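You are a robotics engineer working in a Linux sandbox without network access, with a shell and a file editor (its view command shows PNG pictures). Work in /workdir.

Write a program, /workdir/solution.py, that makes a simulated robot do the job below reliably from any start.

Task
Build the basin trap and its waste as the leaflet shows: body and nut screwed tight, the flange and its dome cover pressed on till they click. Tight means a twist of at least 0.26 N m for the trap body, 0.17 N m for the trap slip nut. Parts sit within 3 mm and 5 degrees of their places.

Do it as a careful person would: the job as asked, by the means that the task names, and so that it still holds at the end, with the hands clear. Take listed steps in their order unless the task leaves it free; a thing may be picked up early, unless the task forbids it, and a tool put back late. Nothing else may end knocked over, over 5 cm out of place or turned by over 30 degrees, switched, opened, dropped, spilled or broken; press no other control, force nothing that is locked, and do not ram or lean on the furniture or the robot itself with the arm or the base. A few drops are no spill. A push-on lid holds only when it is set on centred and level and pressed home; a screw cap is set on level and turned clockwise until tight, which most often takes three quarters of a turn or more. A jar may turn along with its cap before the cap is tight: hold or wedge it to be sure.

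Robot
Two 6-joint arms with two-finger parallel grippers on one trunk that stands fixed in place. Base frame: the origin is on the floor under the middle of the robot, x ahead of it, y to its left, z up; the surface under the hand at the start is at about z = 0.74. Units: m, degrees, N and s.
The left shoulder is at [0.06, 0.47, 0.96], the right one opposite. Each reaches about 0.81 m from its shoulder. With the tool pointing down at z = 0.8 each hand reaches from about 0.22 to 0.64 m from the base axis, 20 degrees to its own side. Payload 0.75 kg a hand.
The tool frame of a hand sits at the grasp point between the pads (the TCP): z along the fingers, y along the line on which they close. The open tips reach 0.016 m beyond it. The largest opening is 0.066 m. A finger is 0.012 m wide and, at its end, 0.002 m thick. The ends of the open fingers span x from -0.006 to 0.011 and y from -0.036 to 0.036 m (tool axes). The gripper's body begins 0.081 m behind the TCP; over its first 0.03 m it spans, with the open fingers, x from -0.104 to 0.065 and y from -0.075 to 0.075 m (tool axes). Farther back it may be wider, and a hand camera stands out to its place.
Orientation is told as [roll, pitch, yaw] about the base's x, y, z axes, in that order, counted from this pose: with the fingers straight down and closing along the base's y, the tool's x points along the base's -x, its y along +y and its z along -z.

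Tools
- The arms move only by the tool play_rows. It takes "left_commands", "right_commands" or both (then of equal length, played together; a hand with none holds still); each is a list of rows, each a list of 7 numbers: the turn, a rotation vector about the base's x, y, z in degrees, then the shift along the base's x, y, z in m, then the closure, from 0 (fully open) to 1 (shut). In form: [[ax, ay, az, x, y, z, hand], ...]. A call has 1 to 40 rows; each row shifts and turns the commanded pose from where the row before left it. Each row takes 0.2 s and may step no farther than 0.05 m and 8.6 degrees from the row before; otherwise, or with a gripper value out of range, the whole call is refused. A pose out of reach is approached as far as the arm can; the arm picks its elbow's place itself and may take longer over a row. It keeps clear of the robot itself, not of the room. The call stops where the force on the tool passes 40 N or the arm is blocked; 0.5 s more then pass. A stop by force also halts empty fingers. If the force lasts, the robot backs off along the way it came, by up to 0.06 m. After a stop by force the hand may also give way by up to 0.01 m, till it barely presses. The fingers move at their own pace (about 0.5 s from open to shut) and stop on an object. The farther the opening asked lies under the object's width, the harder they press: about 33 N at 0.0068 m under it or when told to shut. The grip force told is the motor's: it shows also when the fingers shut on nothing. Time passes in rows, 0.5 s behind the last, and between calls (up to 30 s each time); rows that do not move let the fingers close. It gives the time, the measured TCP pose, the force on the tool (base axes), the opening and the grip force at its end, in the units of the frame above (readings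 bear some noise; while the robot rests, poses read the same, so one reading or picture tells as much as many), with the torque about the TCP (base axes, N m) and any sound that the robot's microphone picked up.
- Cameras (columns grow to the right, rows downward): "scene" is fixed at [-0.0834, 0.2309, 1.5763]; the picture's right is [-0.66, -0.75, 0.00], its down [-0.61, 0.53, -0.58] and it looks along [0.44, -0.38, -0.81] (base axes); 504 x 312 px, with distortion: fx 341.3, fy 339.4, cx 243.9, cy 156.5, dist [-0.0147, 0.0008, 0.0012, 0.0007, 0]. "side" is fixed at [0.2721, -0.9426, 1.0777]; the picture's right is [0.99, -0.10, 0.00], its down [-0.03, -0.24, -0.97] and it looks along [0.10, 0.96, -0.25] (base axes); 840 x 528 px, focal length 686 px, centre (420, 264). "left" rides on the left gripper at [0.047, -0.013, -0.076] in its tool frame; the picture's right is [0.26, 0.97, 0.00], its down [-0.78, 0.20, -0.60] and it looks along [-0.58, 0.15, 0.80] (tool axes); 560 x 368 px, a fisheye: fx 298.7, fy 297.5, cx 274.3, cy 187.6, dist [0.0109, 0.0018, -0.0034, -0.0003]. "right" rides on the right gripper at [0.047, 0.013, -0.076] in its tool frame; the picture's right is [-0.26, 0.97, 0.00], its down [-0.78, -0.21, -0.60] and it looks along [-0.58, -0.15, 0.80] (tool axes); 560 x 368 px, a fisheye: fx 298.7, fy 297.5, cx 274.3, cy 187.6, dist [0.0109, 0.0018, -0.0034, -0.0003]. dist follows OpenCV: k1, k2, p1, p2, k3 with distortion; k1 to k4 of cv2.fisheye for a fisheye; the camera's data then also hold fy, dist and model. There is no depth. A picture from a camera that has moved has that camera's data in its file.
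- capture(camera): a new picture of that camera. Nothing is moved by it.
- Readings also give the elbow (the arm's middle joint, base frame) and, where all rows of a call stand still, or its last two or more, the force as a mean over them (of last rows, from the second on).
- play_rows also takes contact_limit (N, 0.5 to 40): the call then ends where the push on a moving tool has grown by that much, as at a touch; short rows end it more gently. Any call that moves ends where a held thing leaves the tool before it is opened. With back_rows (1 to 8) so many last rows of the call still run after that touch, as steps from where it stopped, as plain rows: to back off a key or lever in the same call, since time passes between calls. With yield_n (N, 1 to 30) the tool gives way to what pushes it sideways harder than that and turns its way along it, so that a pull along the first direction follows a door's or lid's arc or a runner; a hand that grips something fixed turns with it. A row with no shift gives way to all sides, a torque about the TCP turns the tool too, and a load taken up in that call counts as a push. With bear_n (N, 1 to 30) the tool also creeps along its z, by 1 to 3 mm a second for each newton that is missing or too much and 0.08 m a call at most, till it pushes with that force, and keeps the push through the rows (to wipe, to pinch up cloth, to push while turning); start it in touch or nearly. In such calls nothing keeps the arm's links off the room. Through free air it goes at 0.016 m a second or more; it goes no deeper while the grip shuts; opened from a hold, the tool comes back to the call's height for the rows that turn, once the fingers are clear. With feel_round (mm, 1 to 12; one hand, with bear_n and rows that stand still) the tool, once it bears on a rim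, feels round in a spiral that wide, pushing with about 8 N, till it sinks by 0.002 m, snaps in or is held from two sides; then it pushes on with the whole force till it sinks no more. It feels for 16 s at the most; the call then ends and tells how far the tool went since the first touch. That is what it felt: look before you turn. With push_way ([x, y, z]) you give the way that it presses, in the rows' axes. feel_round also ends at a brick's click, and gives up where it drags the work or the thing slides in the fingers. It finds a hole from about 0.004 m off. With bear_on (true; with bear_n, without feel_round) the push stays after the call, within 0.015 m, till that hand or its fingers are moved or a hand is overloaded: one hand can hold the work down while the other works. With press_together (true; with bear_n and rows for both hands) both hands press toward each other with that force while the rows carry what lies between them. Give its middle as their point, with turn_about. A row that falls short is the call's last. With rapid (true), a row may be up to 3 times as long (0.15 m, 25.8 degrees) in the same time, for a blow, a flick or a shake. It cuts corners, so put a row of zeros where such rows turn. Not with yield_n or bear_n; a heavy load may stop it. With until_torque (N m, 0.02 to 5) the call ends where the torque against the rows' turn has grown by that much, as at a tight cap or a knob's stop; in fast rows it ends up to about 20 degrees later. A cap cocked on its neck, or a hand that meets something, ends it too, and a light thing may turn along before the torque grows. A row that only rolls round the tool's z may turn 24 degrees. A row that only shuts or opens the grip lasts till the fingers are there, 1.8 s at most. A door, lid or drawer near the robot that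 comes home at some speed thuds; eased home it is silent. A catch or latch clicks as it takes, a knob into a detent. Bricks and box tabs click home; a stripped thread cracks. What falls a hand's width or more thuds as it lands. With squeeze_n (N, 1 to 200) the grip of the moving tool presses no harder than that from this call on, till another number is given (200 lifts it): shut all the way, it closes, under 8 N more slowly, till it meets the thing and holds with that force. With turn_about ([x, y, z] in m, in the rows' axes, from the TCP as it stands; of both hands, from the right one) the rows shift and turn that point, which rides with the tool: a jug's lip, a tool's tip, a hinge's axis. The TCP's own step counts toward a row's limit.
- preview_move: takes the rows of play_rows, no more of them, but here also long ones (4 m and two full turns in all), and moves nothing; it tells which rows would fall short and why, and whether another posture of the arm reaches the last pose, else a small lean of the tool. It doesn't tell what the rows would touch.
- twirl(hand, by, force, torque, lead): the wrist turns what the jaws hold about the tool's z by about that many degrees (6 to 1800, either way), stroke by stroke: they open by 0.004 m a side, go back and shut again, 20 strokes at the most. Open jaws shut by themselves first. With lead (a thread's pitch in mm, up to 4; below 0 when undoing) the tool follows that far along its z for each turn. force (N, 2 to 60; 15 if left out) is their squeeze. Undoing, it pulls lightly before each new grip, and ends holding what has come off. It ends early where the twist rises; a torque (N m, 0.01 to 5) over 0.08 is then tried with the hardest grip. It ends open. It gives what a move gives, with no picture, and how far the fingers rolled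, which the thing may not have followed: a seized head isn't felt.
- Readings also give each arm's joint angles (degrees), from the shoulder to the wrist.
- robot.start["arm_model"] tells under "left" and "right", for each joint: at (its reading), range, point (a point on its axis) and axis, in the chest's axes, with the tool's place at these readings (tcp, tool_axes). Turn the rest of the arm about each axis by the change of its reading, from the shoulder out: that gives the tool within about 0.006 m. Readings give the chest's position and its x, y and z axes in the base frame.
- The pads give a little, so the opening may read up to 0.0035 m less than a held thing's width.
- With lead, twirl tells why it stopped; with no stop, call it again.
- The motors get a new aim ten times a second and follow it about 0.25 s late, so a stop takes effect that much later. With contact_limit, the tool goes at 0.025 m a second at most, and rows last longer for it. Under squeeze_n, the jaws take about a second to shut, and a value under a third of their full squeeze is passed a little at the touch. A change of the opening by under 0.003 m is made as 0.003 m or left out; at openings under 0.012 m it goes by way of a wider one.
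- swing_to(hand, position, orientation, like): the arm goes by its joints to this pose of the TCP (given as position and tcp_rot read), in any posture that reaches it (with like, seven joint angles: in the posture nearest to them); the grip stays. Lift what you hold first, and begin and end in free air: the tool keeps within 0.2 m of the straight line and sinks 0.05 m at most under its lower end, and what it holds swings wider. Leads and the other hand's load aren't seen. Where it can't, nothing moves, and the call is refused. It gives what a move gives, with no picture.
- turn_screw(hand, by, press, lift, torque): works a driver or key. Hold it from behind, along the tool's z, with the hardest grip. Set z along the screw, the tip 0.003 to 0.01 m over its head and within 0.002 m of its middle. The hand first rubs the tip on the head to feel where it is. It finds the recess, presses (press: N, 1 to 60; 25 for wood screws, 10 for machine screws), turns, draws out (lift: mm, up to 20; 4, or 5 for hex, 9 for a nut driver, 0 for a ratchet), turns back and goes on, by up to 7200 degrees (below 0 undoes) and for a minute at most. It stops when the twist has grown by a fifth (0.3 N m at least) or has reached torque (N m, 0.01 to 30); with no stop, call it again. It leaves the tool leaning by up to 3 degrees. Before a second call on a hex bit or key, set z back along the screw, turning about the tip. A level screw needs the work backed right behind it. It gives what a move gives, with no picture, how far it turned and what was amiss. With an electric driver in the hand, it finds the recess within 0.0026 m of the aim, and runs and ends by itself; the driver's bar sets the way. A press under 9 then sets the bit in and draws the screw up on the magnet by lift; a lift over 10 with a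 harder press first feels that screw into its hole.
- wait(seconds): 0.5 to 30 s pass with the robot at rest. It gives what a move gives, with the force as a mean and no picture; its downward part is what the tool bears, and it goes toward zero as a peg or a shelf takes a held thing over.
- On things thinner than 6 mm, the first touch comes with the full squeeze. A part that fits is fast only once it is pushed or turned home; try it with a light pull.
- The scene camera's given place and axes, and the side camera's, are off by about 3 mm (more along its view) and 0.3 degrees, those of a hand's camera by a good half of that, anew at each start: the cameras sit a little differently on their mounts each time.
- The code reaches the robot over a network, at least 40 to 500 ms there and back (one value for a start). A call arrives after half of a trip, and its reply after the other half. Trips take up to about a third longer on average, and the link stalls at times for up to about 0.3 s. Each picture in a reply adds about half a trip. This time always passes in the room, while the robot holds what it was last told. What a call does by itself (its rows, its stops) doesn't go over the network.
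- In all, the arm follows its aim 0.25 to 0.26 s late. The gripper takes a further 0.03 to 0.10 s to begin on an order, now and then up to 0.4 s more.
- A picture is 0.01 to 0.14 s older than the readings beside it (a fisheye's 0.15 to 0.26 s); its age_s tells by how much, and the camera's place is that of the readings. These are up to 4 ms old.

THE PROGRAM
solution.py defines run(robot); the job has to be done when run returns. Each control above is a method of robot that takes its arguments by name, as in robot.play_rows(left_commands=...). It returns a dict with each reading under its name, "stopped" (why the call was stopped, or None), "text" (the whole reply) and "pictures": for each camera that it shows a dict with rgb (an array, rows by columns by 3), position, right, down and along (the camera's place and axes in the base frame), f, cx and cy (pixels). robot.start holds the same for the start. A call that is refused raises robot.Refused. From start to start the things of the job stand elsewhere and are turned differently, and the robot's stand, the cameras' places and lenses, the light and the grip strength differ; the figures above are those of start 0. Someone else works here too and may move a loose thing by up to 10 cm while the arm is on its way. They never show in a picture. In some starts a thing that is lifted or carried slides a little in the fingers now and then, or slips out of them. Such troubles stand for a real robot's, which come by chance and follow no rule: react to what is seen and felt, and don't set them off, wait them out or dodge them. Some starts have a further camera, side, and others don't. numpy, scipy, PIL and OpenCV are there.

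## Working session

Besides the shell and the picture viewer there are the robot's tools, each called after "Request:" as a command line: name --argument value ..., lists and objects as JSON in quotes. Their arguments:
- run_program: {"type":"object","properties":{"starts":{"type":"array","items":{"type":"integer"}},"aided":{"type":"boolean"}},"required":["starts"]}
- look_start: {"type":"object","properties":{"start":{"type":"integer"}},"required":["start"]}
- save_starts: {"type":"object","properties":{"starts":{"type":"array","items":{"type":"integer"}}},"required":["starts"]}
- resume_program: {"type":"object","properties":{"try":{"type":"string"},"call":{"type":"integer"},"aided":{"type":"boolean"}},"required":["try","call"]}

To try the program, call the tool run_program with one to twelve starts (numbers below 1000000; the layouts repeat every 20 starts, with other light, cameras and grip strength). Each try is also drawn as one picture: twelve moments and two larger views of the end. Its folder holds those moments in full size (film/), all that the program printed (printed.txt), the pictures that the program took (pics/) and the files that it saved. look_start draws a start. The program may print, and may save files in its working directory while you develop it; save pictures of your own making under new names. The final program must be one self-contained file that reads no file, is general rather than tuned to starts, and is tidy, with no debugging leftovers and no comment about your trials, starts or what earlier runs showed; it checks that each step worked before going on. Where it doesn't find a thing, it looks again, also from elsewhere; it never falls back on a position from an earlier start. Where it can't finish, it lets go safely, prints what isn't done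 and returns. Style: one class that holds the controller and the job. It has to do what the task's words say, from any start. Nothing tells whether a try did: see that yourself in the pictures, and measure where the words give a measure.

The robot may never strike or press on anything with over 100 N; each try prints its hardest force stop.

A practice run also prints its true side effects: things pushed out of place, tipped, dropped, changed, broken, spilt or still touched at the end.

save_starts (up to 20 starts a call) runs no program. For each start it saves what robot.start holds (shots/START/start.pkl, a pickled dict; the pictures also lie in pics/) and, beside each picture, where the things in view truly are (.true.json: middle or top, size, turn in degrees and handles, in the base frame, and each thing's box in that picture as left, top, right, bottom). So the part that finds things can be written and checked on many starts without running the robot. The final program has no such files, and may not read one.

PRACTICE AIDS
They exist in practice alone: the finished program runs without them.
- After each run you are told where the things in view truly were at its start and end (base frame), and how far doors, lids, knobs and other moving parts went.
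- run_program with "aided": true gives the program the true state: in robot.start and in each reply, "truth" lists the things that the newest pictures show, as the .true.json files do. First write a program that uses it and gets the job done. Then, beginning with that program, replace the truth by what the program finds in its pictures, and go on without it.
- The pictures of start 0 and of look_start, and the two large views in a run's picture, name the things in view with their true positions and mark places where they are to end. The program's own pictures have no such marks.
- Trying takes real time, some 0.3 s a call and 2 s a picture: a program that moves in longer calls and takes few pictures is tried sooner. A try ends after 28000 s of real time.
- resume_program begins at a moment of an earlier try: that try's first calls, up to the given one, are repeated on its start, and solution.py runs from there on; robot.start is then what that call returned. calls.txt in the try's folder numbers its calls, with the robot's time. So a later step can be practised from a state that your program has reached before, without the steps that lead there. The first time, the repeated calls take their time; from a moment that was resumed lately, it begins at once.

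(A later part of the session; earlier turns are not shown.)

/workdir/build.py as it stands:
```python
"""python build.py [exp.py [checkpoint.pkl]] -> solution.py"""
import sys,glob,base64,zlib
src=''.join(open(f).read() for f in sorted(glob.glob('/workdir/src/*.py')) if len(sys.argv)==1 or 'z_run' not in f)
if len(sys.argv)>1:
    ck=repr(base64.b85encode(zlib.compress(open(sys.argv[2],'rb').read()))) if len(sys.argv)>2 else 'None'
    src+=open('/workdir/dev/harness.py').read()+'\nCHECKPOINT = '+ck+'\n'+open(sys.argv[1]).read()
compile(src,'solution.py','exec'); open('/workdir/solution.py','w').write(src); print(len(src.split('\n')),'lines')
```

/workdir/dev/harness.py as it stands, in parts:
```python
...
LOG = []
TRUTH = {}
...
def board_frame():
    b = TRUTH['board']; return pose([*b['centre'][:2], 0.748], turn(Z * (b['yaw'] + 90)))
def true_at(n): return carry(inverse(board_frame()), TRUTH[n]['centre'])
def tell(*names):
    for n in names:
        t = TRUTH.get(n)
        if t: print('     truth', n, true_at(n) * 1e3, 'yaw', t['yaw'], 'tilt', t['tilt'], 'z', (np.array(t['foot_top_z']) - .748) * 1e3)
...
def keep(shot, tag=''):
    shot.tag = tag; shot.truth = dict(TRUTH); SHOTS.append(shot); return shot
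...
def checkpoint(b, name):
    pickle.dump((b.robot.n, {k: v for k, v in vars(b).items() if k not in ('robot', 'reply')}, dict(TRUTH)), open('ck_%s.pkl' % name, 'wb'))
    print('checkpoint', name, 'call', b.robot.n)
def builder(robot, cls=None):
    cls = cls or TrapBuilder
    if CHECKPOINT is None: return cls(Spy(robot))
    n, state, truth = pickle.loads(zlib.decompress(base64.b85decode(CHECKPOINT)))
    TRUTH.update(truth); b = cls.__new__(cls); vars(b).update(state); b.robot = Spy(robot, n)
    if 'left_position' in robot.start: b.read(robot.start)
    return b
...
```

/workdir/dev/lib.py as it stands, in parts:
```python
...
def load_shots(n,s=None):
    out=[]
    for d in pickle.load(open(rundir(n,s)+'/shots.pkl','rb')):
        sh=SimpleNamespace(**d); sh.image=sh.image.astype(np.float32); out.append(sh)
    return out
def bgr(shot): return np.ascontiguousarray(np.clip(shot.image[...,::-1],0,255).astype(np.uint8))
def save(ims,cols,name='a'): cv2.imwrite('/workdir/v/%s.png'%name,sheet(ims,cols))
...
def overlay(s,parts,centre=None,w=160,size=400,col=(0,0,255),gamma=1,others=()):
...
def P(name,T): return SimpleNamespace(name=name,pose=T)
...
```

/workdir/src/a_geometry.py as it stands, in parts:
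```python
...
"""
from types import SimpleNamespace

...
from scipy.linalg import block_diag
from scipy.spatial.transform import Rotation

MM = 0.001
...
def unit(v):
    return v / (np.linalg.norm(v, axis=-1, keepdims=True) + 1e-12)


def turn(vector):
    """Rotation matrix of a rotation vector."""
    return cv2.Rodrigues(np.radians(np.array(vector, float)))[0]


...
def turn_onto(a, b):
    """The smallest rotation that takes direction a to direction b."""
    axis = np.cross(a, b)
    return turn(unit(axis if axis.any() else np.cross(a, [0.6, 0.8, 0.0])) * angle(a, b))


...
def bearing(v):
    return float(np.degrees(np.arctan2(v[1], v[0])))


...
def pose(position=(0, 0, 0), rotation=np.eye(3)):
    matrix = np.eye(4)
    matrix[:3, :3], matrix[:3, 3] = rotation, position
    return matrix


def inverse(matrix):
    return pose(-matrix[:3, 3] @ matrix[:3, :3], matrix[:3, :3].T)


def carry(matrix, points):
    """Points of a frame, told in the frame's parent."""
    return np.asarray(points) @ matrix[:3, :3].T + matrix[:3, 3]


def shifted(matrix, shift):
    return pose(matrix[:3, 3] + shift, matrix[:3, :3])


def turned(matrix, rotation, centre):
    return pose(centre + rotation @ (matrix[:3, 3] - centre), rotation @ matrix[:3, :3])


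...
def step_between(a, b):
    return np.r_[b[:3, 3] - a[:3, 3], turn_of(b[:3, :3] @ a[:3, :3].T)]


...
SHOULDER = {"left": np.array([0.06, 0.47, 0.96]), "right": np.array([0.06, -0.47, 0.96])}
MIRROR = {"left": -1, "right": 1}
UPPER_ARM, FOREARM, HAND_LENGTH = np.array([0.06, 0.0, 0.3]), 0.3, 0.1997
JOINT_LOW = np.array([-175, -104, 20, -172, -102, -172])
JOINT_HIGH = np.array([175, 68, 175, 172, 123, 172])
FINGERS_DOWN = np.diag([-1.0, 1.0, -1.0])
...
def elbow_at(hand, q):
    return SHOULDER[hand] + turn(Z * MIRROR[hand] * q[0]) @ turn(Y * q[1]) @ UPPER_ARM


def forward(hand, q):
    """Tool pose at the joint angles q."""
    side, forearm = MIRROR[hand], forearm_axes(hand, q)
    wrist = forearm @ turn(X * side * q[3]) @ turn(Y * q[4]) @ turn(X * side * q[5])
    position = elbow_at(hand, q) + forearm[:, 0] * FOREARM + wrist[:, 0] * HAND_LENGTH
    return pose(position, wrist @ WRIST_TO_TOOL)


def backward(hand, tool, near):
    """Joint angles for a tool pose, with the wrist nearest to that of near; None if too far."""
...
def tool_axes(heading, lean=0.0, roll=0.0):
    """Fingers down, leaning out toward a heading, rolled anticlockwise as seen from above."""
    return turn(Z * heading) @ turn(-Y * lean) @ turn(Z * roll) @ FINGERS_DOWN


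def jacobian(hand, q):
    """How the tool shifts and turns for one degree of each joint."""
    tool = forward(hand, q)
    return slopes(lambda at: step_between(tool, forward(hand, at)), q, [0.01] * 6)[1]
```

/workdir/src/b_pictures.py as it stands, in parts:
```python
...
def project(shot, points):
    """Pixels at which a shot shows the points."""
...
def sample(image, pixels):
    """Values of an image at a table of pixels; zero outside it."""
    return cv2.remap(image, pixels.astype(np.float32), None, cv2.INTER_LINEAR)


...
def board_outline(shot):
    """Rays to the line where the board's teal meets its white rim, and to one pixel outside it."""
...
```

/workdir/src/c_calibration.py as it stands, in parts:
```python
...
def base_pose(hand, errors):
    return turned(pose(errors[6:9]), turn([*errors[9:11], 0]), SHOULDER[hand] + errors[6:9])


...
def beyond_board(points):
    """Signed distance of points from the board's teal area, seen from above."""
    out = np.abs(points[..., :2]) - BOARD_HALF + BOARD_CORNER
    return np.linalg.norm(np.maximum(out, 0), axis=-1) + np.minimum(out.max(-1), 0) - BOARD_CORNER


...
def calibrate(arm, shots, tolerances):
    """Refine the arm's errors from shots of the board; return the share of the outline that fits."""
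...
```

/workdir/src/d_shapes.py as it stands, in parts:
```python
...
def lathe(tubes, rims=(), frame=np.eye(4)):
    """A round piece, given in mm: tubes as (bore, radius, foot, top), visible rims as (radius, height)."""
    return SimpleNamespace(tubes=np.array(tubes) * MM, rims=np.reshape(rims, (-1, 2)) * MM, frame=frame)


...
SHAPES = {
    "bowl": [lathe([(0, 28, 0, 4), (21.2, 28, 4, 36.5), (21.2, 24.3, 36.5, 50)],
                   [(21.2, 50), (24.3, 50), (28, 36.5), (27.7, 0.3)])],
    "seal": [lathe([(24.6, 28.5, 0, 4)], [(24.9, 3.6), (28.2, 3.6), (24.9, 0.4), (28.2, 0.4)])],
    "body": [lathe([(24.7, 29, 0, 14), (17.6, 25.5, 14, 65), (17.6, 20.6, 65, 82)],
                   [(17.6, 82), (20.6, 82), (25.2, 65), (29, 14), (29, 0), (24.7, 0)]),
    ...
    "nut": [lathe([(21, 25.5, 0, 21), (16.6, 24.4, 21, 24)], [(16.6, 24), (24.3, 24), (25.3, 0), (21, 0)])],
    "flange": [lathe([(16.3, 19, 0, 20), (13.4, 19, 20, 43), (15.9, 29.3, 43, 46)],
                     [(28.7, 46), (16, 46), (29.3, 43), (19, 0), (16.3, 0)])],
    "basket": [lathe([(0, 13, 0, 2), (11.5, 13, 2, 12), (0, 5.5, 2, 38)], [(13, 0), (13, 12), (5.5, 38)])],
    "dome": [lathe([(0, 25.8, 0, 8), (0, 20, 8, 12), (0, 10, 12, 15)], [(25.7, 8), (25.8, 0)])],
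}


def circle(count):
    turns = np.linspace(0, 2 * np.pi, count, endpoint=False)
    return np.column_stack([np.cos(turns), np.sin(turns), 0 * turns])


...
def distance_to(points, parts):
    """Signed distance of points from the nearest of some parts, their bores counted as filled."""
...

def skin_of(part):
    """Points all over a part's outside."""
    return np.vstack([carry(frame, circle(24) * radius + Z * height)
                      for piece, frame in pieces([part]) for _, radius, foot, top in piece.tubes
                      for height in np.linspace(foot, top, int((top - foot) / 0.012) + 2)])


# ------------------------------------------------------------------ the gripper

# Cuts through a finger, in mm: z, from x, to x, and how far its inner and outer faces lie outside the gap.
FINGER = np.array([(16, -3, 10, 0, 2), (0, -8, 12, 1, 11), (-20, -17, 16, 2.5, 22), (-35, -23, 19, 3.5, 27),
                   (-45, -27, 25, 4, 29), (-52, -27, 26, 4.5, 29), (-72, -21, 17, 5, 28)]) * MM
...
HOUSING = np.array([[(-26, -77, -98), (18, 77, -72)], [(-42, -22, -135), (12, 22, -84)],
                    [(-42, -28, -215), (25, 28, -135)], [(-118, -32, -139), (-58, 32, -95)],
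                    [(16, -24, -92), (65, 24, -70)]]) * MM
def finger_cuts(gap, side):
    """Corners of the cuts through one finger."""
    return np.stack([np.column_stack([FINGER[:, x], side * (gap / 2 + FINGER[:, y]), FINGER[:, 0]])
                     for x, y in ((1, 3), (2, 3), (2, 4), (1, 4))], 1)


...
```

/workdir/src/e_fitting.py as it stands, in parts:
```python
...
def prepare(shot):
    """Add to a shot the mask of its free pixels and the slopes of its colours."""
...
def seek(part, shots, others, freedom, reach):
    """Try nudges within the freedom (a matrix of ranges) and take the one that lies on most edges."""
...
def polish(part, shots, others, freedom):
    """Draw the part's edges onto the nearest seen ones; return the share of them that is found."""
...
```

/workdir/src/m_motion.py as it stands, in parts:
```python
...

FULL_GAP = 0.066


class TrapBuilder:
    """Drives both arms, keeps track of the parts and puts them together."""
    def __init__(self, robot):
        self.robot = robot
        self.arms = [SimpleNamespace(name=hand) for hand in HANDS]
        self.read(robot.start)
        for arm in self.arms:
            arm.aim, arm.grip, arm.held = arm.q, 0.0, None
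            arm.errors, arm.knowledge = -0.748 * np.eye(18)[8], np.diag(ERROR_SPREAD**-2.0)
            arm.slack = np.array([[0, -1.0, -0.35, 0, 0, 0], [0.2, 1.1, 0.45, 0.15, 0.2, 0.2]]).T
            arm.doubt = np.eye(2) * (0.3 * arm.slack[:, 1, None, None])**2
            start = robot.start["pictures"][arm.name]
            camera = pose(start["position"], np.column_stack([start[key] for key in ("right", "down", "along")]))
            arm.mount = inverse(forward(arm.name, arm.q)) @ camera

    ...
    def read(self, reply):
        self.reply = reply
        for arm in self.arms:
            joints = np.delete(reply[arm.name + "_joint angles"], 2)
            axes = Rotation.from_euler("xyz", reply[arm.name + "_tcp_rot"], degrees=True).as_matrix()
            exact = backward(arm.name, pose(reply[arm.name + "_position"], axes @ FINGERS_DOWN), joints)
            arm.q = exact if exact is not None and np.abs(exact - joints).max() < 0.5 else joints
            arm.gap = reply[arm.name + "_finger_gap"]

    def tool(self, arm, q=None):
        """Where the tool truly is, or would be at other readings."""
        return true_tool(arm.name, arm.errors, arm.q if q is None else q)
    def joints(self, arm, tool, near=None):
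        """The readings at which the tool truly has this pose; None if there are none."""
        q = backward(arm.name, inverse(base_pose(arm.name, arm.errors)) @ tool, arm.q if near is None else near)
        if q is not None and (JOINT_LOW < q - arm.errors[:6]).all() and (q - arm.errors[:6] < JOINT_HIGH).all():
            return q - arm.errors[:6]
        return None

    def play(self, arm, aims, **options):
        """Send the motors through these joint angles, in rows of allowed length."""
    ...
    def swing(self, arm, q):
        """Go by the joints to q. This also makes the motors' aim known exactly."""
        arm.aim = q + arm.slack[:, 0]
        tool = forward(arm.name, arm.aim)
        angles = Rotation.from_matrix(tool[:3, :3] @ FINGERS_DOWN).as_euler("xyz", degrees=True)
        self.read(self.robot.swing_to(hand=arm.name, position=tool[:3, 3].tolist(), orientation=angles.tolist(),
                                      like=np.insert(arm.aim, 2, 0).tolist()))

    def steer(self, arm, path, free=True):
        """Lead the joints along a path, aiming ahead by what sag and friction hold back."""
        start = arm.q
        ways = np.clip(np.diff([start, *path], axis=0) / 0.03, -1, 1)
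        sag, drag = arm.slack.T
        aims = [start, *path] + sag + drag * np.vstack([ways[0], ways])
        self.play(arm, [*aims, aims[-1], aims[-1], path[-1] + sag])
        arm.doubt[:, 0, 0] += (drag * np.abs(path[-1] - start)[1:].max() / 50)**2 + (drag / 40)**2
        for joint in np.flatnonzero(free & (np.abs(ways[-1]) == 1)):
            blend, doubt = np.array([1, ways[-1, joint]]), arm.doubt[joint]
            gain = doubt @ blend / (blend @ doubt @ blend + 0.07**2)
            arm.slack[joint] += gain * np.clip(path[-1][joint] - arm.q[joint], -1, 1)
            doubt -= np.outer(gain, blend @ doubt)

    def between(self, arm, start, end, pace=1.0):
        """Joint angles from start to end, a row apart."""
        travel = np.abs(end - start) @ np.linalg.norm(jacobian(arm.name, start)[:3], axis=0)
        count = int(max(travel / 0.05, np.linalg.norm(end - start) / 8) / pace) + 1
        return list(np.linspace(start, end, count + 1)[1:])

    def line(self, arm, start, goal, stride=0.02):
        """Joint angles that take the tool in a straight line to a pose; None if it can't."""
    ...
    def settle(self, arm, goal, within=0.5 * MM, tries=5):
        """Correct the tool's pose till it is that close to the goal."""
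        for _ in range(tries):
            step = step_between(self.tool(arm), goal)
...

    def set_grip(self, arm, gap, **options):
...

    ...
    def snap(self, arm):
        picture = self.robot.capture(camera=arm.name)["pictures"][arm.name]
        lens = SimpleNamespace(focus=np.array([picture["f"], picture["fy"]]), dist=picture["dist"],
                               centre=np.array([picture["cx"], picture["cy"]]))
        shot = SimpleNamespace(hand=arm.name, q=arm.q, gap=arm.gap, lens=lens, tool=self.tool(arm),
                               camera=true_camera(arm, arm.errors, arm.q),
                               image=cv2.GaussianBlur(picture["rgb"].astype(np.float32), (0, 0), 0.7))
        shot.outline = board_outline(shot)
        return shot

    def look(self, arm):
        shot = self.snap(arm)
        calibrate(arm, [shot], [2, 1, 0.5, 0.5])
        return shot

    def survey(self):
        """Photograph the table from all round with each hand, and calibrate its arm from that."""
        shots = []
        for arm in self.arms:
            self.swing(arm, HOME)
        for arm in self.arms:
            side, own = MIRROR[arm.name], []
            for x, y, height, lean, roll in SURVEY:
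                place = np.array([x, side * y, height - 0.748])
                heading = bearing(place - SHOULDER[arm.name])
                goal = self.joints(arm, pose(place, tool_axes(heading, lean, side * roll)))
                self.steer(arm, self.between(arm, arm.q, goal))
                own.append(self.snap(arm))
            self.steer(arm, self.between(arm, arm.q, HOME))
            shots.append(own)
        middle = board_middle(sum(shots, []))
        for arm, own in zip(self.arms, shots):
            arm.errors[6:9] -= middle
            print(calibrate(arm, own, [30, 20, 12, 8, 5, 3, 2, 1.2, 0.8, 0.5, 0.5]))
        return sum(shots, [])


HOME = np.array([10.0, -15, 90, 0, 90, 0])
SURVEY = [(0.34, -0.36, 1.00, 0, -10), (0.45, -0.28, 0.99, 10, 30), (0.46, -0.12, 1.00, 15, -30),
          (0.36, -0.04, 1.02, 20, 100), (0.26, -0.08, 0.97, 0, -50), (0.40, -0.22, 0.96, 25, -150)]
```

```bash
cd /workdir; python - <<'EOF'
import re
s=open('src/m_motion.py').read()
a=s.index('            joints = np.delete(reply'); b=s.index('            arm.gap = reply')
s=s[:a]+'''            axes = Rotation.from_euler("xyz", reply[arm.name + "_tcp_rot"], degrees=True).as_matrix()
            arm.q = sharpened(arm.name, np.delete(reply[arm.name + "_joint angles"], 2),
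                              pose(reply[arm.name + "_position"], axes @ FINGERS_DOWN))
'''+s[b:]
s=s.replace("arm.aim = q + arm.slack[:, 0]","arm.aim = q + arm.slack[:, 0] * leverage(arm.name, q)")
s=s.replace("""        sag, drag = arm.slack.T
        aims = [start, *path] + sag + drag * np.vstack([ways[0], ways])
        self.play(arm, [*aims, aims[-1], aims[-1], path[-1] + sag])""","""        levers, drag = [leverage(arm.name, q) for q in (start, *path)], arm.slack[:, 1]
        rests = [start, *path] + arm.slack[:, 0] * levers
        aims = rests + drag * np.vstack([ways[0], ways])
        self.play(arm, [*aims, aims[-1], aims[-1], rests[-1]])""")
s=s.replace("np.array([1, ways[-1, joint]])","np.array([levers[-1][joint], ways[-1, joint]])")
s=s.replace("[[0, -1.0, -0.35, 0, 0, 0], [0.2, 1.1, 0.45, 0.15, 0.2, 0.2]]","[[0, -1.2, -0.4, 0, 0.1, 0], [0.13, 1.05, 0.45, 0.12, 0.25, 0.15]]")
s=s.replace("arm.slack[joint] += gain * np.clip(path[-1][joint] - arm.q[joint], -1, 1)","arm.slack[joint] += gain * np.clip(path[-1][joint] - arm.q[joint], -0.7, 0.7)")
s=s.replace("blend + 0.07**2)","blend + 0.13**2)")
s=s.replace("        shot.outline = board_outline(shot)\n","        shot.outline = board_outline(shot)\n").replace("""        calibrate(arm, [shot], [2, 1, 0.5, 0.5])
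""","""        calibrate(arm, [shot], [2, 1, 0.5, 0.5])
        prepare(shot)
""").replace("""        return sum(shots, [])
""","""            for shot in own:
                prepare(shot)
        return sum(shots, [])
""")
a=s.index("\n\nHOME = "); consts=s[a+2:]; s=s[:a]
s=s.replace("FULL_GAP = 0.066\n","FULL_GAP = 0.066\n"+consts).replace("        self.read(robot.start)\n","        self.parts, self.fixtures = {}, []\n        self.read(robot.start)\n")
open('src/m_motion.py','w').write(s)
s=open('src/a_geometry.py').read()
s+='''

def sharpened(hand, q, tool):
    """Joint readings, made to agree with the finer reading of the tool's pose."""
    weights = np.array([2000] * 3 + [2.5] * 3)
    slope = jacobian(hand, q) * weights[:, None]
    return q + np.linalg.solve(slope.T @ slope + np.eye(6), slope.T @ (step_between(forward(hand, q), tool) * weights))


def leverage(hand, q):
    """How hard the arm's weight bears on each joint, against a usual working posture."""
    tool = forward(hand, q)
    places = [elbow_at(hand, q), tool[:3, 3] - tool[:3, 2] * HAND_LENGTH, tool[:3, 3]]
    out = (places - SHOULDER[hand]) @ turn(Z * MIRROR[hand] * q[0])[:, 0]
    return np.array([1, out.sum() / 1.1, (out - out[0]).sum() / 0.6, 1, 1, 1])
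'''
open('src/a_geometry.py','w').write(s)
s=open('src/d_shapes.py').read()
s=s.replace('''    "basket": [lathe([(0, 13, 0, 2), (11.5, 13, 2, 12), (0, 5.5, 2, 38)], [(13, 0), (13, 12), (5.5, 38)])],''','''    "basket": [lathe([(0, 13, 0, 2), (11.8, 13, 2, 13), (0, 6, 2, 38)], [(13, 0), (13, 13), (11.6, 13), (6, 37.7)])],''')
s=s.replace("[(16.3, 19, 0, 20), (13.4, 19, 20, 43),","[(16.3, 19, 0, 20), (13.4, 20, 20, 43),")
s=s.replace('''[(25.7, 8), (25.8, 0)])],
''','''[(25.7, 8), (25.8, 0)])],
    "nest": [lathe([(29.5, 37, 0, 9)], [(29.5, 9), (37, 9), (37, 0)])],
    "stub": [lathe([(0, 22, 0, 10)], [(22, 10), (22, 0)])],
    "peg": [lathe([(0, 12, 0, 18)], [(12, 18), (12, 0)])],
    "long rails": [lathe([(0, 3.5, -36, 36)], frame=pose([0, y, 0.0035], turn(Y * 90))) for y in (-0.016, 0.016)],
    "short rails": [lathe([(0, 3.5, -28, 28)], frame=pose([0, y, 0.0035], turn(Y * 90))) for y in (-0.011, 0.011)],
''')
s+='''

def hand_cloud():
    """Points all over the shut hand, and for each the side to which it goes as the hand opens."""
    points, sides = [], []
    for side in (-1, 1):
        cuts = finger_cuts(0, side)
        cuts = np.linspace(cuts, np.roll(cuts, 1, 1), 3, endpoint=False)
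        points.append(np.linspace(cuts[:, :-1], cuts[:, 1:], 3, endpoint=False).reshape(-1, 3))
        sides += [side] * len(points[-1])
    for low, high in HOUSING:
        grid = np.stack(np.meshgrid(*[np.linspace(a, b, int((b - a) / 0.025) + 2) for a, b in zip(low, high)]), -1)
        points.append(grid[((grid == low) | (grid == high)).any(-1)])
        sides += [0] * len(points[-1])
    return np.vstack(points), np.outer(sides, Y)


HAND_POINTS, HAND_SIDES = hand_cloud()
# Away from the fingertips the hand's shape is known less well, so it keeps more room there.
HAND_MARGIN = np.clip(-0.1 * HAND_POINTS[:, 2], 0, 0.008)


def hand_points(tool, gap):
    return carry(tool, HAND_POINTS + HAND_SIDES * gap / 2)
'''
open('src/d_shapes.py','w').write(s)
EOF
cat > dev/s4.py <<'EOF'
exec(open('/workdir/dev/lib.py').read())
S=load_shots(8)
for s in S: prepare(s)
ss=[s for s in S if s.tag=='survey']
ims=[cv2.resize(bgr(s),None,fx=.72,fy=.72,interpolation=cv2.INTER_AREA)[::-1,::-1] for s in ss]; save(ims,4,'b')
ims=[]
for n,T in (('nest',pose([.02,0,0])),('peg',pose([.1,.14,0])),('long rails',pose([-.075,.125,0])),('short rails',pose([-.01,.225,0]))):
    p=P(n,T); F=np.diag([.003]*3+[0,0,0])
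    vs=sorted([s for s in S if s.tag not in('own','hand') and sample(s.free,project(s,T[None,None,:3,3]))[0,0] and sample(s.free,project(s,T[None,None,:3,3])-[0,30])[0,0]],key=lambda s:np.linalg.norm(s.camera[:3,3]-T[:3,3]))[:4]
    if 'rail' not in n: print(n,seek(p,vs,[],F,8),polish(p,vs,[],F),p.pose[:3,3]*1e3)
    for s in vs: ims.append(overlay(s,[p],centre=T[:3,3],w=150 if n!='peg' else 80,size=300,gamma=.7))
save(ims,4)
EOF
python dev/s4.py
```

```text
nest 0.08439886976954225 0.6104078762306611 [26.16  0.73  0.6 ]
peg 0.0342008285173596 0.10429447852760736 [103.88 138.65   2.7 ]
```

View /workdir/v/a.png

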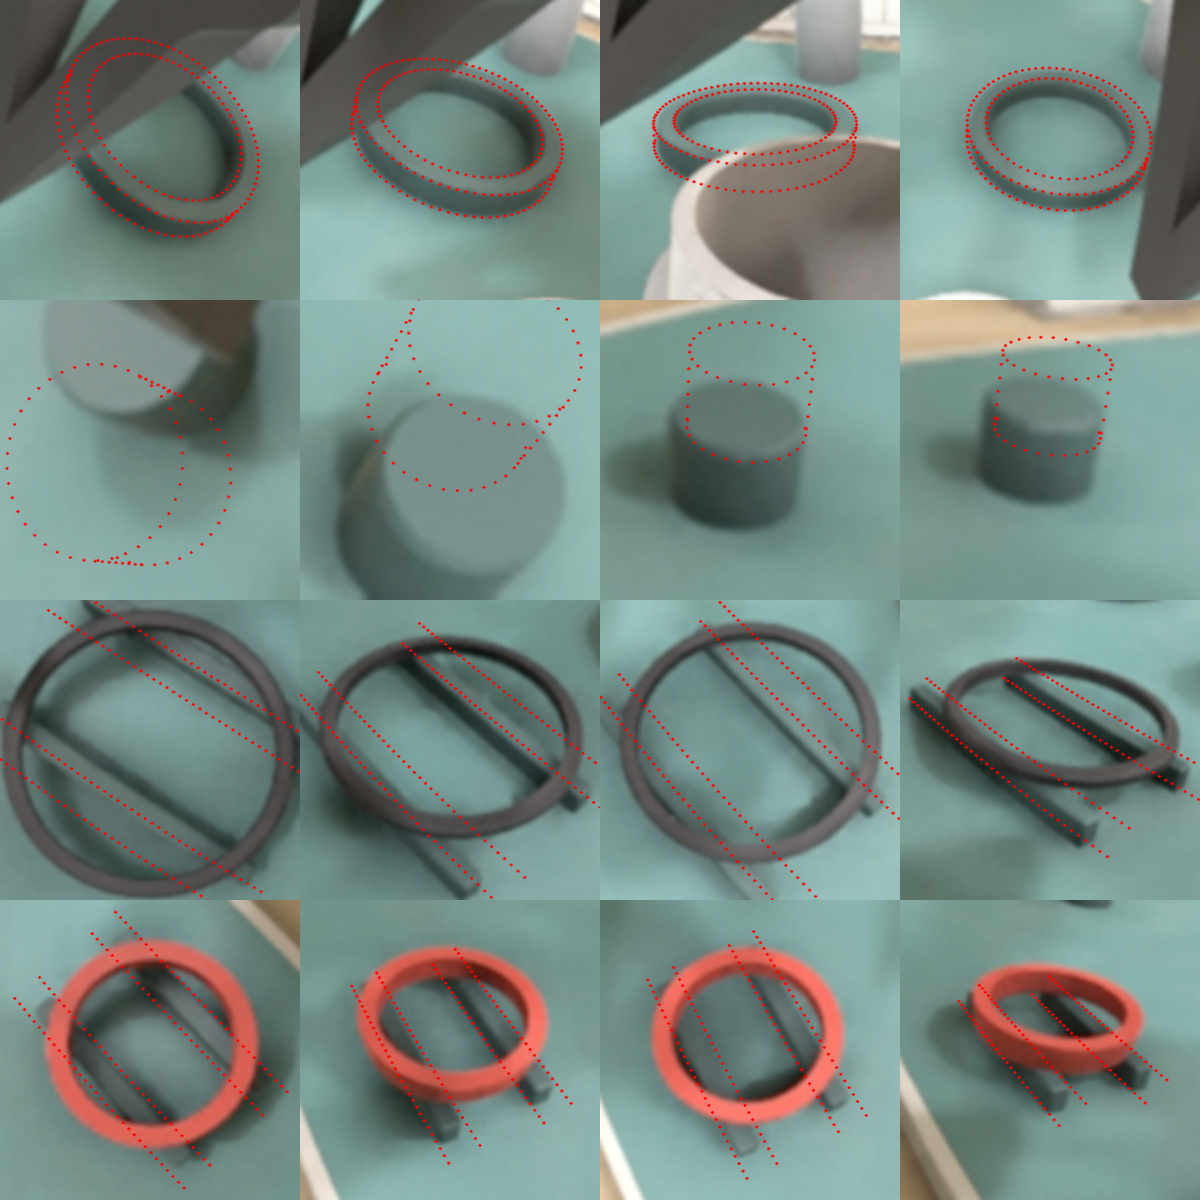

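View /workdir/v/b.png

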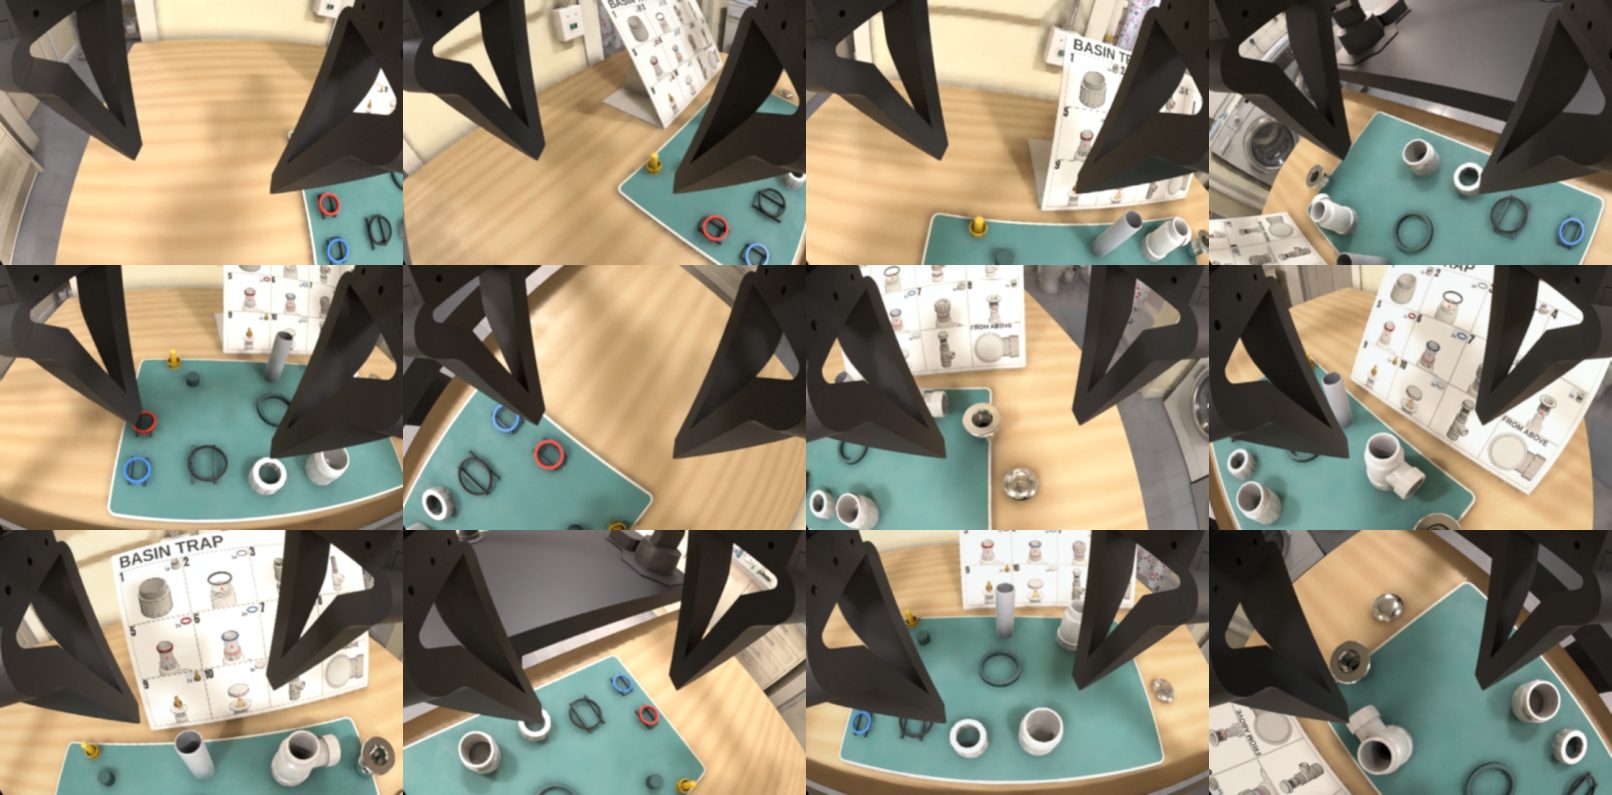

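```bash
cd /workdir; python - <<'EOF'
s=open('src/d_shapes.py').read()
s=s.replace("[(0, 3.5, -36, 36)]","[(0, 3.5, -32, 32)]").replace("(-0.016, 0.016)","(-0.0145, 0.0145)").replace("[(0, 3.5, -28, 28)]","[(0, 3.5, -24, 24)]").replace("(-0.011, 0.011)","(-0.0105, 0.0105)")
open('src/d_shapes.py','w').write(s)
EOF
cat > dev/surv.py <<'EOF'
exec(open('/workdir/dev/lib.py').read())
S=load_shots(8)
for s in S: prepare(s)
vs=[s for s in S if s.tag in('basket','survey','washer')]
p=P('peg',pose([.085,.145,0])); F=np.diag([.008,.008,0,0,0,0]); print(seek(p,vs,[],F,20),polish(p,vs,[],F),p.pose[:3,3]*1e3)
s0=[s for s in S if s.hand=='right'][0]; mount=inverse(s0.tool)@s0.camera
gx,gy=np.meshgrid(np.arange(.22,.68,.02),np.arange(-.5,.51,.02)); G=np.stack([gx,gy,gx*0+.77],-1)
W=np.exp(-np.maximum(abs(gy)-.36,0)**2/.1**2)*np.where(gx>.64,.4,1)
rng=np.random.default_rng(0); C=[]
for _ in range(6000):
    c=(round(rng.uniform(.2,.48),2),round(rng.uniform(-.42,0.0),2),round(rng.uniform(.95,1.05),2),5*rng.integers(-4,7),10*rng.integers(-16,17))
    T=pose(c[:3],tool_axes(bearing(np.array(c[:3])-SHOULDER['right']),c[3],c[4])); q=backward('right',T,HOME)
    if q is None or (q<JOINT_LOW+5).any() or (q>JOINT_HIGH-5).any() or q[4]<30 or q[2]<50: continue
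    H=hand_points(T,.066)
    if ((H[:,0]-.53)*.866-(H[:,2]-.74)*.5).max()>-.03 or H[:,2].min()<.92: continue
    s0.camera=T@mount; d=np.linalg.norm(G-s0.camera[:3,3],axis=-1)
    v=np.prod([sample(s0.free,project(s0,G+o)) for o in ([.02,0,0],[-.02,0,0],[0,.02,0],[0,-.02,0])],0)*np.clip(.3/d,0,1)**1.5
    C.append((c,v,q))
def val(I):
    v=sum(C[i][1]+C[i][1][::-1] for i in I); own=sum(C[i][1] for i in I); r=np.radians([C[i][0][4] for i in I]); Q=np.array([C[i][2] for i in I])
    return (W*(1-np.exp(-v/1.5))).sum()/W.sum()-.12*abs(np.exp(1j*r).mean())**2+.0012*min(Q[:,4].std(),20)+.001*min(Q[:,0].std(),15)
I=list(range(6))
for it in range(4):
    for k in range(6): I[k]=max(range(len(C)),key=lambda i:val(I[:k]+[i]+I[k+1:]))
I.sort(key=lambda i:C[i][0][4]); print(val(I))
for i in I: print(tuple(map(float,C[i][0])),C[i][2].round())
print(sum((C[i][1]>0)*1+(C[i][1][::-1]>0) for i in I)[:26:2,::2].T[::-1])
EOF
python dev/surv.py
```

```text
0.14083738043132438 0.7387543252595156 [ 89.83 150.11   0.  ]
0.9261239186784795
(0.24, -0.24, 1.01, 20.0, -70.0) [ 52. -25. 126.  -0.  58.  70.]
(0.25, -0.04, 0.95, -15.0, -50.0) [ 66.  35.  60.  -0. 100.  50.]
(0.23, -0.4, 0.98, 10.0, 60.0) [ 22. -40. 140.   0.  70. -60.]
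(0.34, -0.37, 0.97, 10.0, 70.0) [ 20. -15. 124.   0.  61. -70.]
(0.38, -0.41, 0.96, 30.0, 100.0) [  11.  -20.  135.   -0.   34. -100.]
(0.47, -0.36, 1.02, 30.0, 160.0) [  15.   -5.  109.   -0.   46. -160.]
[[ 6  7  8  9  9  8  8  8  8  7  7  6  4]
 [ 5  7  8  9 10  9  8  7  9  7  7  8  9]
 [ 6  9  9 10 10  9  8  8  9  9 10 10 10]
 [ 7  8  9 10 10  8  8  8  9  8 10 11 10]
 [ 6  6  7  8 10  9  8  8  8  8  9  9  9]
 [ 5  4  5  7  7  7  7  8  9  8  8  9 10]
 [ 5  5  6  7  7  7  7  8  8  9  8 10 10]
 [ 3  4  6  7  7  8  8  8  8  9  8  8 10]
 [ 3  3  5  5  7  8  8  8  8  9  8  8  7]
 [ 3  4  5  5  6  6  7  7  8  9  8  7  7]
 [ 3  4  4  6  7  6  6  6  7  7  7  6  6]
 [ 4  4  4  6  7  6  5  4  5  7  7  7  6]]
```

```bash
cd /workdir; python - <<'EOF'
s=open('src/m_motion.py').read()
a=s.index("SURVEY = "); b=s.index("\n\n\nclass")
s=s[:a]+'''# Where the right hand goes to look over the table: x, y and z in the robot's frame, lean and roll.
SURVEY = [(0.25, -0.04, 0.95, -15, -50), (0.24, -0.24, 1.01, 20, -70), (0.23, -0.40, 0.98, 10, 60),
          (0.34, -0.37, 0.97, 10, 70), (0.38, -0.41, 0.96, 30, 100), (0.47, -0.36, 1.02, 30, 160)]'''+s[b:]
s=s.replace("""            arm.gap = reply[arm.name + "_finger_gap"]
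""","""            arm.gap = reply[arm.name + "_finger_gap"]
            if arm.held:
                arm.held.pose = self.tool(arm) @ arm.hold
""").replace("SimpleNamespace(name=hand) for","SimpleNamespace(name=hand, held=None, grip=0.0) for").replace("arm.aim, arm.grip, arm.held = arm.q, 0.0, None","arm.aim = arm.q")
s=s.replace("self.parts, self.fixtures = {}, []","""self.parts, self.leaflet = {}, pose([0.172, 0, 0])
        self.fixtures = [new_part(name, pose([x, y, 0])) for name, x, y in
                         (("nest", 0.025, 0), ("stub", 0.095, -0.135), ("peg", 0.09, 0.15))]""")
open('src/m_motion.py','w').write(s)
s=open('src/d_shapes.py').read()
a=s.index("def skin_of"); b=s.index("\n\n\n# ------------------------------------------------------------------ the gripper")
s=s[:a]+'''def new_part(name, place):
    """A part's record: its pose, points all over its outside, and the shots that show it there."""
    skin = [carry(piece.frame, circle(16) * radius + Z * height)
            for piece in SHAPES[name] for _, radius, foot, top in piece.tubes
            for height in np.linspace(foot, top, int((top - foot) / 0.02) + 2)]
    return SimpleNamespace(name=name, pose=place, skin=np.vstack(skin), shots=[], built=False,
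                           height=SHAPES[name][0].tubes[:, 3].max())


def middle_of(part):
    return carry(part.pose, Z * part.height / 2)


def floor_under(points):
    """Height of the board or table under points."""
    return np.where(beyond_board(points) < 0.006, 0.0, -0.008)


def behind_leaflet(points, leaflet):
    """Signed distance of points from the leaflet and its stand; the frame lies at its foot."""
    x, y, z = carry(inverse(leaflet), points).T
    return np.max([0.5 * (z + 0.008) - 0.866 * x, abs(y) - 0.215, z - 0.26], 0)'''+s[b:]
s=s.replace("def behind_leaflet","def off_leaflet")
open('src/d_shapes.py','w').write(s)
s=open('src/e_fitting.py').read()
s+='''

def play_of(part, shifts, turns, axes=np.eye(3), centre=None):
    """Freedom to shift (mm) along some axes, and to turn about them through a centre."""
    lever = part.pose[:3, 3] - (middle_of(part) if centre is None else centre)
    columns = np.r_[np.c_[axes, np.radians(np.cross(axes.T, lever)).T], np.c_[0 * axes, axes]]
    ranges = np.r_[np.array(shifts) * MM, turns]
    return (columns * ranges)[:, ranges > 0]
'''
open('src/e_fitting.py','w').write(s)
s=open('src/a_geometry.py').read()
s=s.replace("from scipy.spatial.transform import","from scipy.spatial import cKDTree\nfrom scipy.spatial.transform import")
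open('src/a_geometry.py','w').write(s)
EOF
cat > src/n_planning.py <<'EOF'

    # -------------------------------------------------------------- finding the way

    def other(self, arm):
        return self.arms[arm is self.arms[0]]

    def shoulder(self, arm):
        return carry(base_pose(arm.name, arm.errors), SHOULDER[arm.name])

    def things(self, *but):
        return [part for part in [*self.parts.values(), *self.fixtures] if not any(part is one for one in but)]

    def cloud(self, arm, q, gap):
        """Points on a hand and its forearm, and the room that each of them needs."""
        tool = self.tool(arm, q)
        elbow = carry(base_pose(arm.name, arm.errors), elbow_at(arm.name, q))
        forearm = np.linspace(elbow, carry(tool, -Z * HAND_LENGTH), 8)
        return np.vstack([hand_points(tool, gap), forearm]), np.r_[HAND_MARGIN, [0.045] * 8]

    def room(self, points, *but):
        """Distance of points from the table and all that lies on it."""
        centre = points.mean(0)
        span = np.linalg.norm(points - centre, axis=1).max() + 0.12
        near = [part for part in self.things(*but) if np.linalg.norm(part.pose[:3, 3] - centre) < span]
        return np.min([points[:, 2] - floor_under(points), off_leaflet(points, self.leaflet),
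                       distance_to(points, near)], 0)

    def clearance(self, arm, q, gap=None, but=(), load=True):
        """The least room that a hand, and what it holds, has at these joint angles."""
        points, needs = self.cloud(arm, q, arm.gap if gap is None else gap)
        if arm.held and load:
            points = np.vstack([points, carry(self.tool(arm, q) @ arm.hold, arm.held.skin)])
            needs = np.r_[needs, np.zeros(len(arm.held.skin))]
        other = self.other(arm)
        theirs, their_needs = self.cloud(other, other.q, other.gap)
        apart, index = cKDTree(theirs).query(points, distance_upper_bound=0.12)
        apart -= np.r_[their_needs, 0][index] + 0.004
        return float((np.minimum(self.room(points, arm.held, *but), apart) - needs).min())

    def way_up(self, arm, q, rise):
        """Joint angles that raise the tool, drawing it in as far as the arm's length asks."""
        tool = shifted(self.tool(arm, q), Z * rise)
        wrist = carry(tool, -Z * HAND_LENGTH) - self.shoulder(arm)
        excess = np.linalg.norm(wrist[:2]) - np.sqrt(0.598**2 - wrist[2]**2)
        return self.line(arm, q, shifted(tool, -unit(wrist * [1, 1, 0]) * max(excess, 0)), 0.03) if rise else []

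    def route(self, arm, goal):
        """The lowest clear path to joint angles; None if there is none."""
        need = min(0.015, 0.7 * self.clearance(arm, arm.q) - MM, 0.7 * self.clearance(arm, goal) - MM)
        level = self.tool(arm, goal)[2, 3] - self.tool(arm)[2, 3]
        choices = [(0, 0)] + [(rise + max(level, 0), rise + max(-level, 0)) for rise in (0, 0.04, 0.09, 0.15, 0.22)]
        for by_home in (False, True):
            for first, last in choices:
                out, back = self.way_up(arm, arm.q, first), self.way_up(arm, goal, last)
                if out is None or back is None:
                    continue
                stops = [[arm.q, *out][-1], *[HOME] * by_home, [goal, *back][-1]]
                over = sum((self.between(arm, a, b) for a, b in zip(stops, stops[1:])), [])
                path = out + over + [goal, *back][::-1][1:]
                if all(self.clearance(arm, q) > need for q in path) and \
                        all(self.clearance(arm, (a + b) / 2) > need for a, b in zip([arm.q, *path], path)):
                    return path
        return None

    def travel(self, arm, goal):
        """Go to joint angles round whatever is in the way."""
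        if np.abs(goal - arm.q).max() < 1:
            return
        path = self.route(arm, goal)
        if path is None:
            raise RuntimeError("found no clear way for the %s hand" % arm.name)
        self.steer(arm, path)

    def strain(self, q):
        """How awkward a posture is: near a straight elbow or wrist, or a joint's limit."""
        spare = np.minimum(q - JOINT_LOW, JOINT_HIGH - q).min()
        return max(50 - q[2], 0) + max(30 - abs(q[4]), 0) + max(12 - spare, 0) + (abs(q[3]) + abs(q[5])) / 40

    def viewpoint(self, arm, target, toward=None):
        """Joint angles from which a hand looks at a point from the side, if it can from that bearing."""
        options, own = [], bearing(target - self.shoulder(arm))
        for swing, lean, distance in product(range(-60, 61, 15), (25, 40, 55, 70), (0.07, 0.1, 0.14, 0.19)):
            axes = tool_axes(own + swing, lean)
            q = self.joints(arm, pose(target - axes[:, 2] * distance, axes), HOME)
            if q is not None:
                askew = 0 if toward is None else 30 * abs(np.cos(np.radians(own + swing - toward)))
                options.append((250 * distance + abs(lean - 55) / 3 + askew + self.strain(q) / 3, q))
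        for _, q in sorted(options, key=lambda option: option[0]):
            if self.clearance(arm, q) > 0.02 and self.route(arm, q):
                return q
        return None
EOF
sed -i 's/^from types import SimpleNamespace/from itertools import product\nfrom types import SimpleNamespace/' src/a_geometry.py
cat > exp/proto.py <<'EOF'
# prototypes for the mechanical experiments
GRIPS = {'bowl': (.028, .056, 15), 'seal': (.002, .057, 3), 'body': (.072, .041, 30), 'pipe': (.092, .032, 15), 'washer': (.005, .0406, 4), 'ring': (.0015, .0406, 4),
         'nut': (.014, .051, 15), 'flange': (.0445, .059, 20), 'basket': (.031, .012, 10), 'dome': (.005, .052, 15)}
STIFF = []
class X_(TrapBuilder):
    def play(s, arm, aims, **o):
        TrapBuilder.play(s, arm, aims, **o); s.note(arm)
    def note(s, arm):
        r = s.reply; LOG.append(('stiff', {}, dict(h=arm.name, aim=arm.aim, q=arm.q, f=r.get(arm.name + '_mean force') or r[arm.name + '_ft_force'], t=r[arm.name + '_torque']), s.robot.n))
    def look(s, arm, tag=''): return keep(TrapBuilder.look(s, arm), tag)
    def force(s, arm): return np.array(s.reply[arm.name + '_ft_force'])
    def init(b):
        shots = [keep(s, 'survey') for s in b.survey()]; b.robot.capture(camera='scene')
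        B = inverse(board_frame())
        for n in GRIPS:
            t = TRUTH[n]; R = turn(Z * (t['yaw'] - TRUTH['board']['yaw'] - 90))
            p = b.parts[n] = new_part(n, pose(true_at(n) - R @ [0.013 * (n == 'body'), 0, t['size'][2] / 2], R))
        for n, p in b.parts.items():
            b.refit(p, shots, play_of(p, [3, 3, 0], [0, 0, 4 * (n == 'body')]))
        for n in ('seal', 'washer', 'ring'): b.fixtures.append(new_part('long rails' if n == 'seal' else 'short rails', pose(b.parts[n].pose[:3, 3] * [1, 1, 0])))
        b.leaflet = pose(true_at('leaflet') * [1, 1, 0] - [.0965, 0, 0], turn(Z * (TRUTH['leaflet']['yaw'] - TRUTH['board']['yaw'])))
    def refit(b, p, shots, F, reach=10, tag=''):
        T0 = p.pose; oth = [x for x in b.parts.values() if x is not p]
        a = seek(p, shots, oth, F, reach); c = polish(p, shots, oth, F)
        print('  fit', p.name, tag, round(a, 2), round(c, 2), 'at', p.pose[:3, 3] * 1e3, 'lean', np.degrees(p.pose[:2, 2]), 'moved', step_between(T0, p.pose)[:3] * 1e3)
        for s in shots[-2:]: s.drawn = {**getattr(s, 'drawn', {}), p.name: p.pose}
        return c
    def grasp_pose(b, p, axes, x=.002, depth=.005):
        h = GRIPS[p.name][0]; return pose(carry(p.pose, Z * h) - axes @ [x, 0, .016 - depth], axes)
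    def pick(b, arm, n, depth=.005, x=.002, rolls=range(-90, 91, 15), leans=(0, 8, 16, 24, 32), lift=.03):
        p = b.parts[n]; h, w, sq = GRIPS[n]; gap = min(FULL_GAP, w + .02); hd = bearing(p.pose[:3, 3] - b.shoulder(arm)); opts = []
        for roll, lean in product(rolls, leans):
            axes = turn(Z * (hd + roll)) @ turn(-Y * lean) @ FINGERS_DOWN; T = b.grasp_pose(p, axes, x, depth); q = b.joints(arm, T, HOME)
            qh = b.joints(arm, shifted(T, -axes[:, 2] * .05), HOME)
            if q is None or qh is None: continue
            c = b.clearance(arm, q, gap, but=[p]); opts.append((lean + b.strain(q) + 5e3 * max(.004 - c, 0), c, roll, lean, axes, qh))
        _, c, roll, lean, axes, qh = min(opts, key=lambda o: o[0]); print('pick', n, 'roll', roll, 'lean', lean, 'clear', round(c * 1e3, 1))
        b.travel(arm, qh); b.set_grip(arm, gap); s1 = b.look(arm, n + ' hover'); b.refit(p, [s1], play_of(p, [3, 3, 0], [0, 0, 4 * (n == 'body')]))
        b.settle(arm, shifted(b.grasp_pose(p, axes, x, depth), -axes[:, 2] * max(.012, p.height - h + depth + .005)), MM, 2)
        T = b.grasp_pose(p, axes, x, depth); b.settle(arm, T, .7 * MM, 3); print('  at grasp', step_between(b.tool(arm), T)[:3] * 1e3)
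        b.set_grip(arm, 0, squeeze_n=sq); b.play(arm, [arm.aim] * 3); print('  gap', arm.gap, 'force', b.reply[arm.name + '_grasp_force'])
        arm.held, arm.hold = p, inverse(b.tool(arm)) @ p.pose
        if lift:
            b.steer(arm, b.way_up(arm, arm.q, lift)); b.inhand(arm)
    def inhand(b, arm, shots=None):
        p = arm.held; shots = shots or [b.look(arm, p.name + ' held')]; T = shots[0].tool if shots[0].hand == arm.name else b.tool(arm); p.pose = T @ arm.hold
        b.refit(p, shots, play_of(p, [2, 2, 1.5], [1, 3, 2 * (p.name == 'body')], T[:3, :3], carry(p.pose, Z * GRIPS[p.name][0])), 14, 'in hand')
        arm.hold = inverse(T) @ p.pose; print('    hold: grip point', carry(arm.hold, Z * GRIPS[p.name][0]) * 1e3, 'axis', np.degrees(arm.hold[:2, 2]), 'gap', arm.gap)
    def tool_for(b, arm, foot, axis=Z):
        T = b.tool(arm); P = T @ arm.hold; return pose(foot, turn_onto(P[:3, 2], axis) @ P[:3, :3]) @ inverse(arm.hold)
    def bring(b, arm, foot, prefer=0):
        T = b.tool_for(arm, foot); opts = []
        for yaw in range(-180, 180, 10):
            q = b.joints(arm, turned(T, turn(Z * yaw), foot), HOME)
            if q is not None: opts.append((b.strain(q) + abs(q[5] - prefer) / 10, q))
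        b.travel(arm, min(opts, key=lambda o: o[0])[1])
    def report(b, arm, foot, tag=''):
        P = b.tool(arm) @ arm.hold; print('   ', tag, 'foot err', (P[:3, 3] - foot) * 1e3, 'F', b.force(arm), 'gap', arm.gap)
    def lower(b, arm, foot, heights, free=False):
        for z in heights:
            b.steer(arm, b.line(arm, arm.q, b.tool_for(arm, foot + Z * z * MM), 2.5 * MM), free); b.report(arm, foot, 'to %+.1f' % z)
    def release(b, arm, up=.05, extra=.012):
        p = arm.held; arm.held = None; b.set_grip(arm, min(FULL_GAP, arm.gap + extra), squeeze_n=200)
        b.steer(arm, b.line(arm, arm.q, shifted(b.tool(arm), -b.tool(arm)[:3, 2] * up), .01))
        return p
    def watch(b, arm, target, tag):
        o = b.other(arm)
        q = b.viewpoint(o, target, bearing(b.tool(arm)[:3, 0])); b.travel(o, q); return b.look(o, tag)
EOF
cat > exp/e2.py <<'EOF'
def experiment(robot):
    b=builder(robot,X_); L,R=b.arms; b.init(); checkpoint(b,'cal')
    site=np.array([-.035,.068,0])
    b.pick(R,'nut'); spot=np.array([-.10,-.17,0]); b.bring(R,spot+Z*.03); b.lower(R,spot,[6,2],True); b.lower(R,spot,[-1,-3]); b.release(R); b.refit(b.parts['nut'],[b.look(R,'nut put')],play_of(b.parts['nut'],[3,3,0],[0,0,0])); tell('nut')
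    b.pick(R,'bowl'); b.bring(R,site+Z*.035); b.lower(R,site,[6,2],True); b.lower(R,site,[-1,-3,-6])
    A=R.aim; T=forward('right',A)
    for d in (5,10,15,20,25,30,20,10,0):
        b.play(R,[backward('right',shifted(T,-Z*d*MM),A)]*3); b.report(R,site,'press %d'%d)
    b.release(R); p=b.parts['bowl']; p.pose=pose(p.pose[:3,3]*[1,1,0]); b.refit(p,[b.look(R,'bowl put')],play_of(p,[3,3,0],[0,0,0])); tell('bowl')
    b.travel(R,HOME); checkpoint(b,'bowl')
    b.pick(L,'seal',depth=.004); b.bring(L,p.pose[:3,3]+Z*.07); s=b.look(L,'seal over bowl'); b.inhand(L,[s]); b.refit(p,[s],play_of(p,[2,2,0],[0,0,0])); foot=p.pose[:3,3]+Z*.0365
    o=b.watch(L,foot+Z*.02,'seal side'); tell('seal')
    b.lower(L,foot,[20,16],True); b.settle(L,b.tool_for(L,foot+Z*.016),.3*MM); b.report(L,foot); b.look(R,'seal side')
    b.lower(L,foot,[12,9,6,3,1]); b.look(R,'seal side'); tell('seal','bowl'); b.release(L); b.look(R,'seal side'); b.look(L,'seal on'); tell('seal','bowl')
    b.travel(L,HOME); checkpoint(b,'seal')
EOF
sed -i "s/open(sys.argv\[1\]).read()/open('\/workdir\/exp\/proto.py').read()*('X_' in open(sys.argv[1]).read())+open(sys.argv[1]).read()/" build.py; python build.py exp/e2.py
```

```text
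957 lines
```

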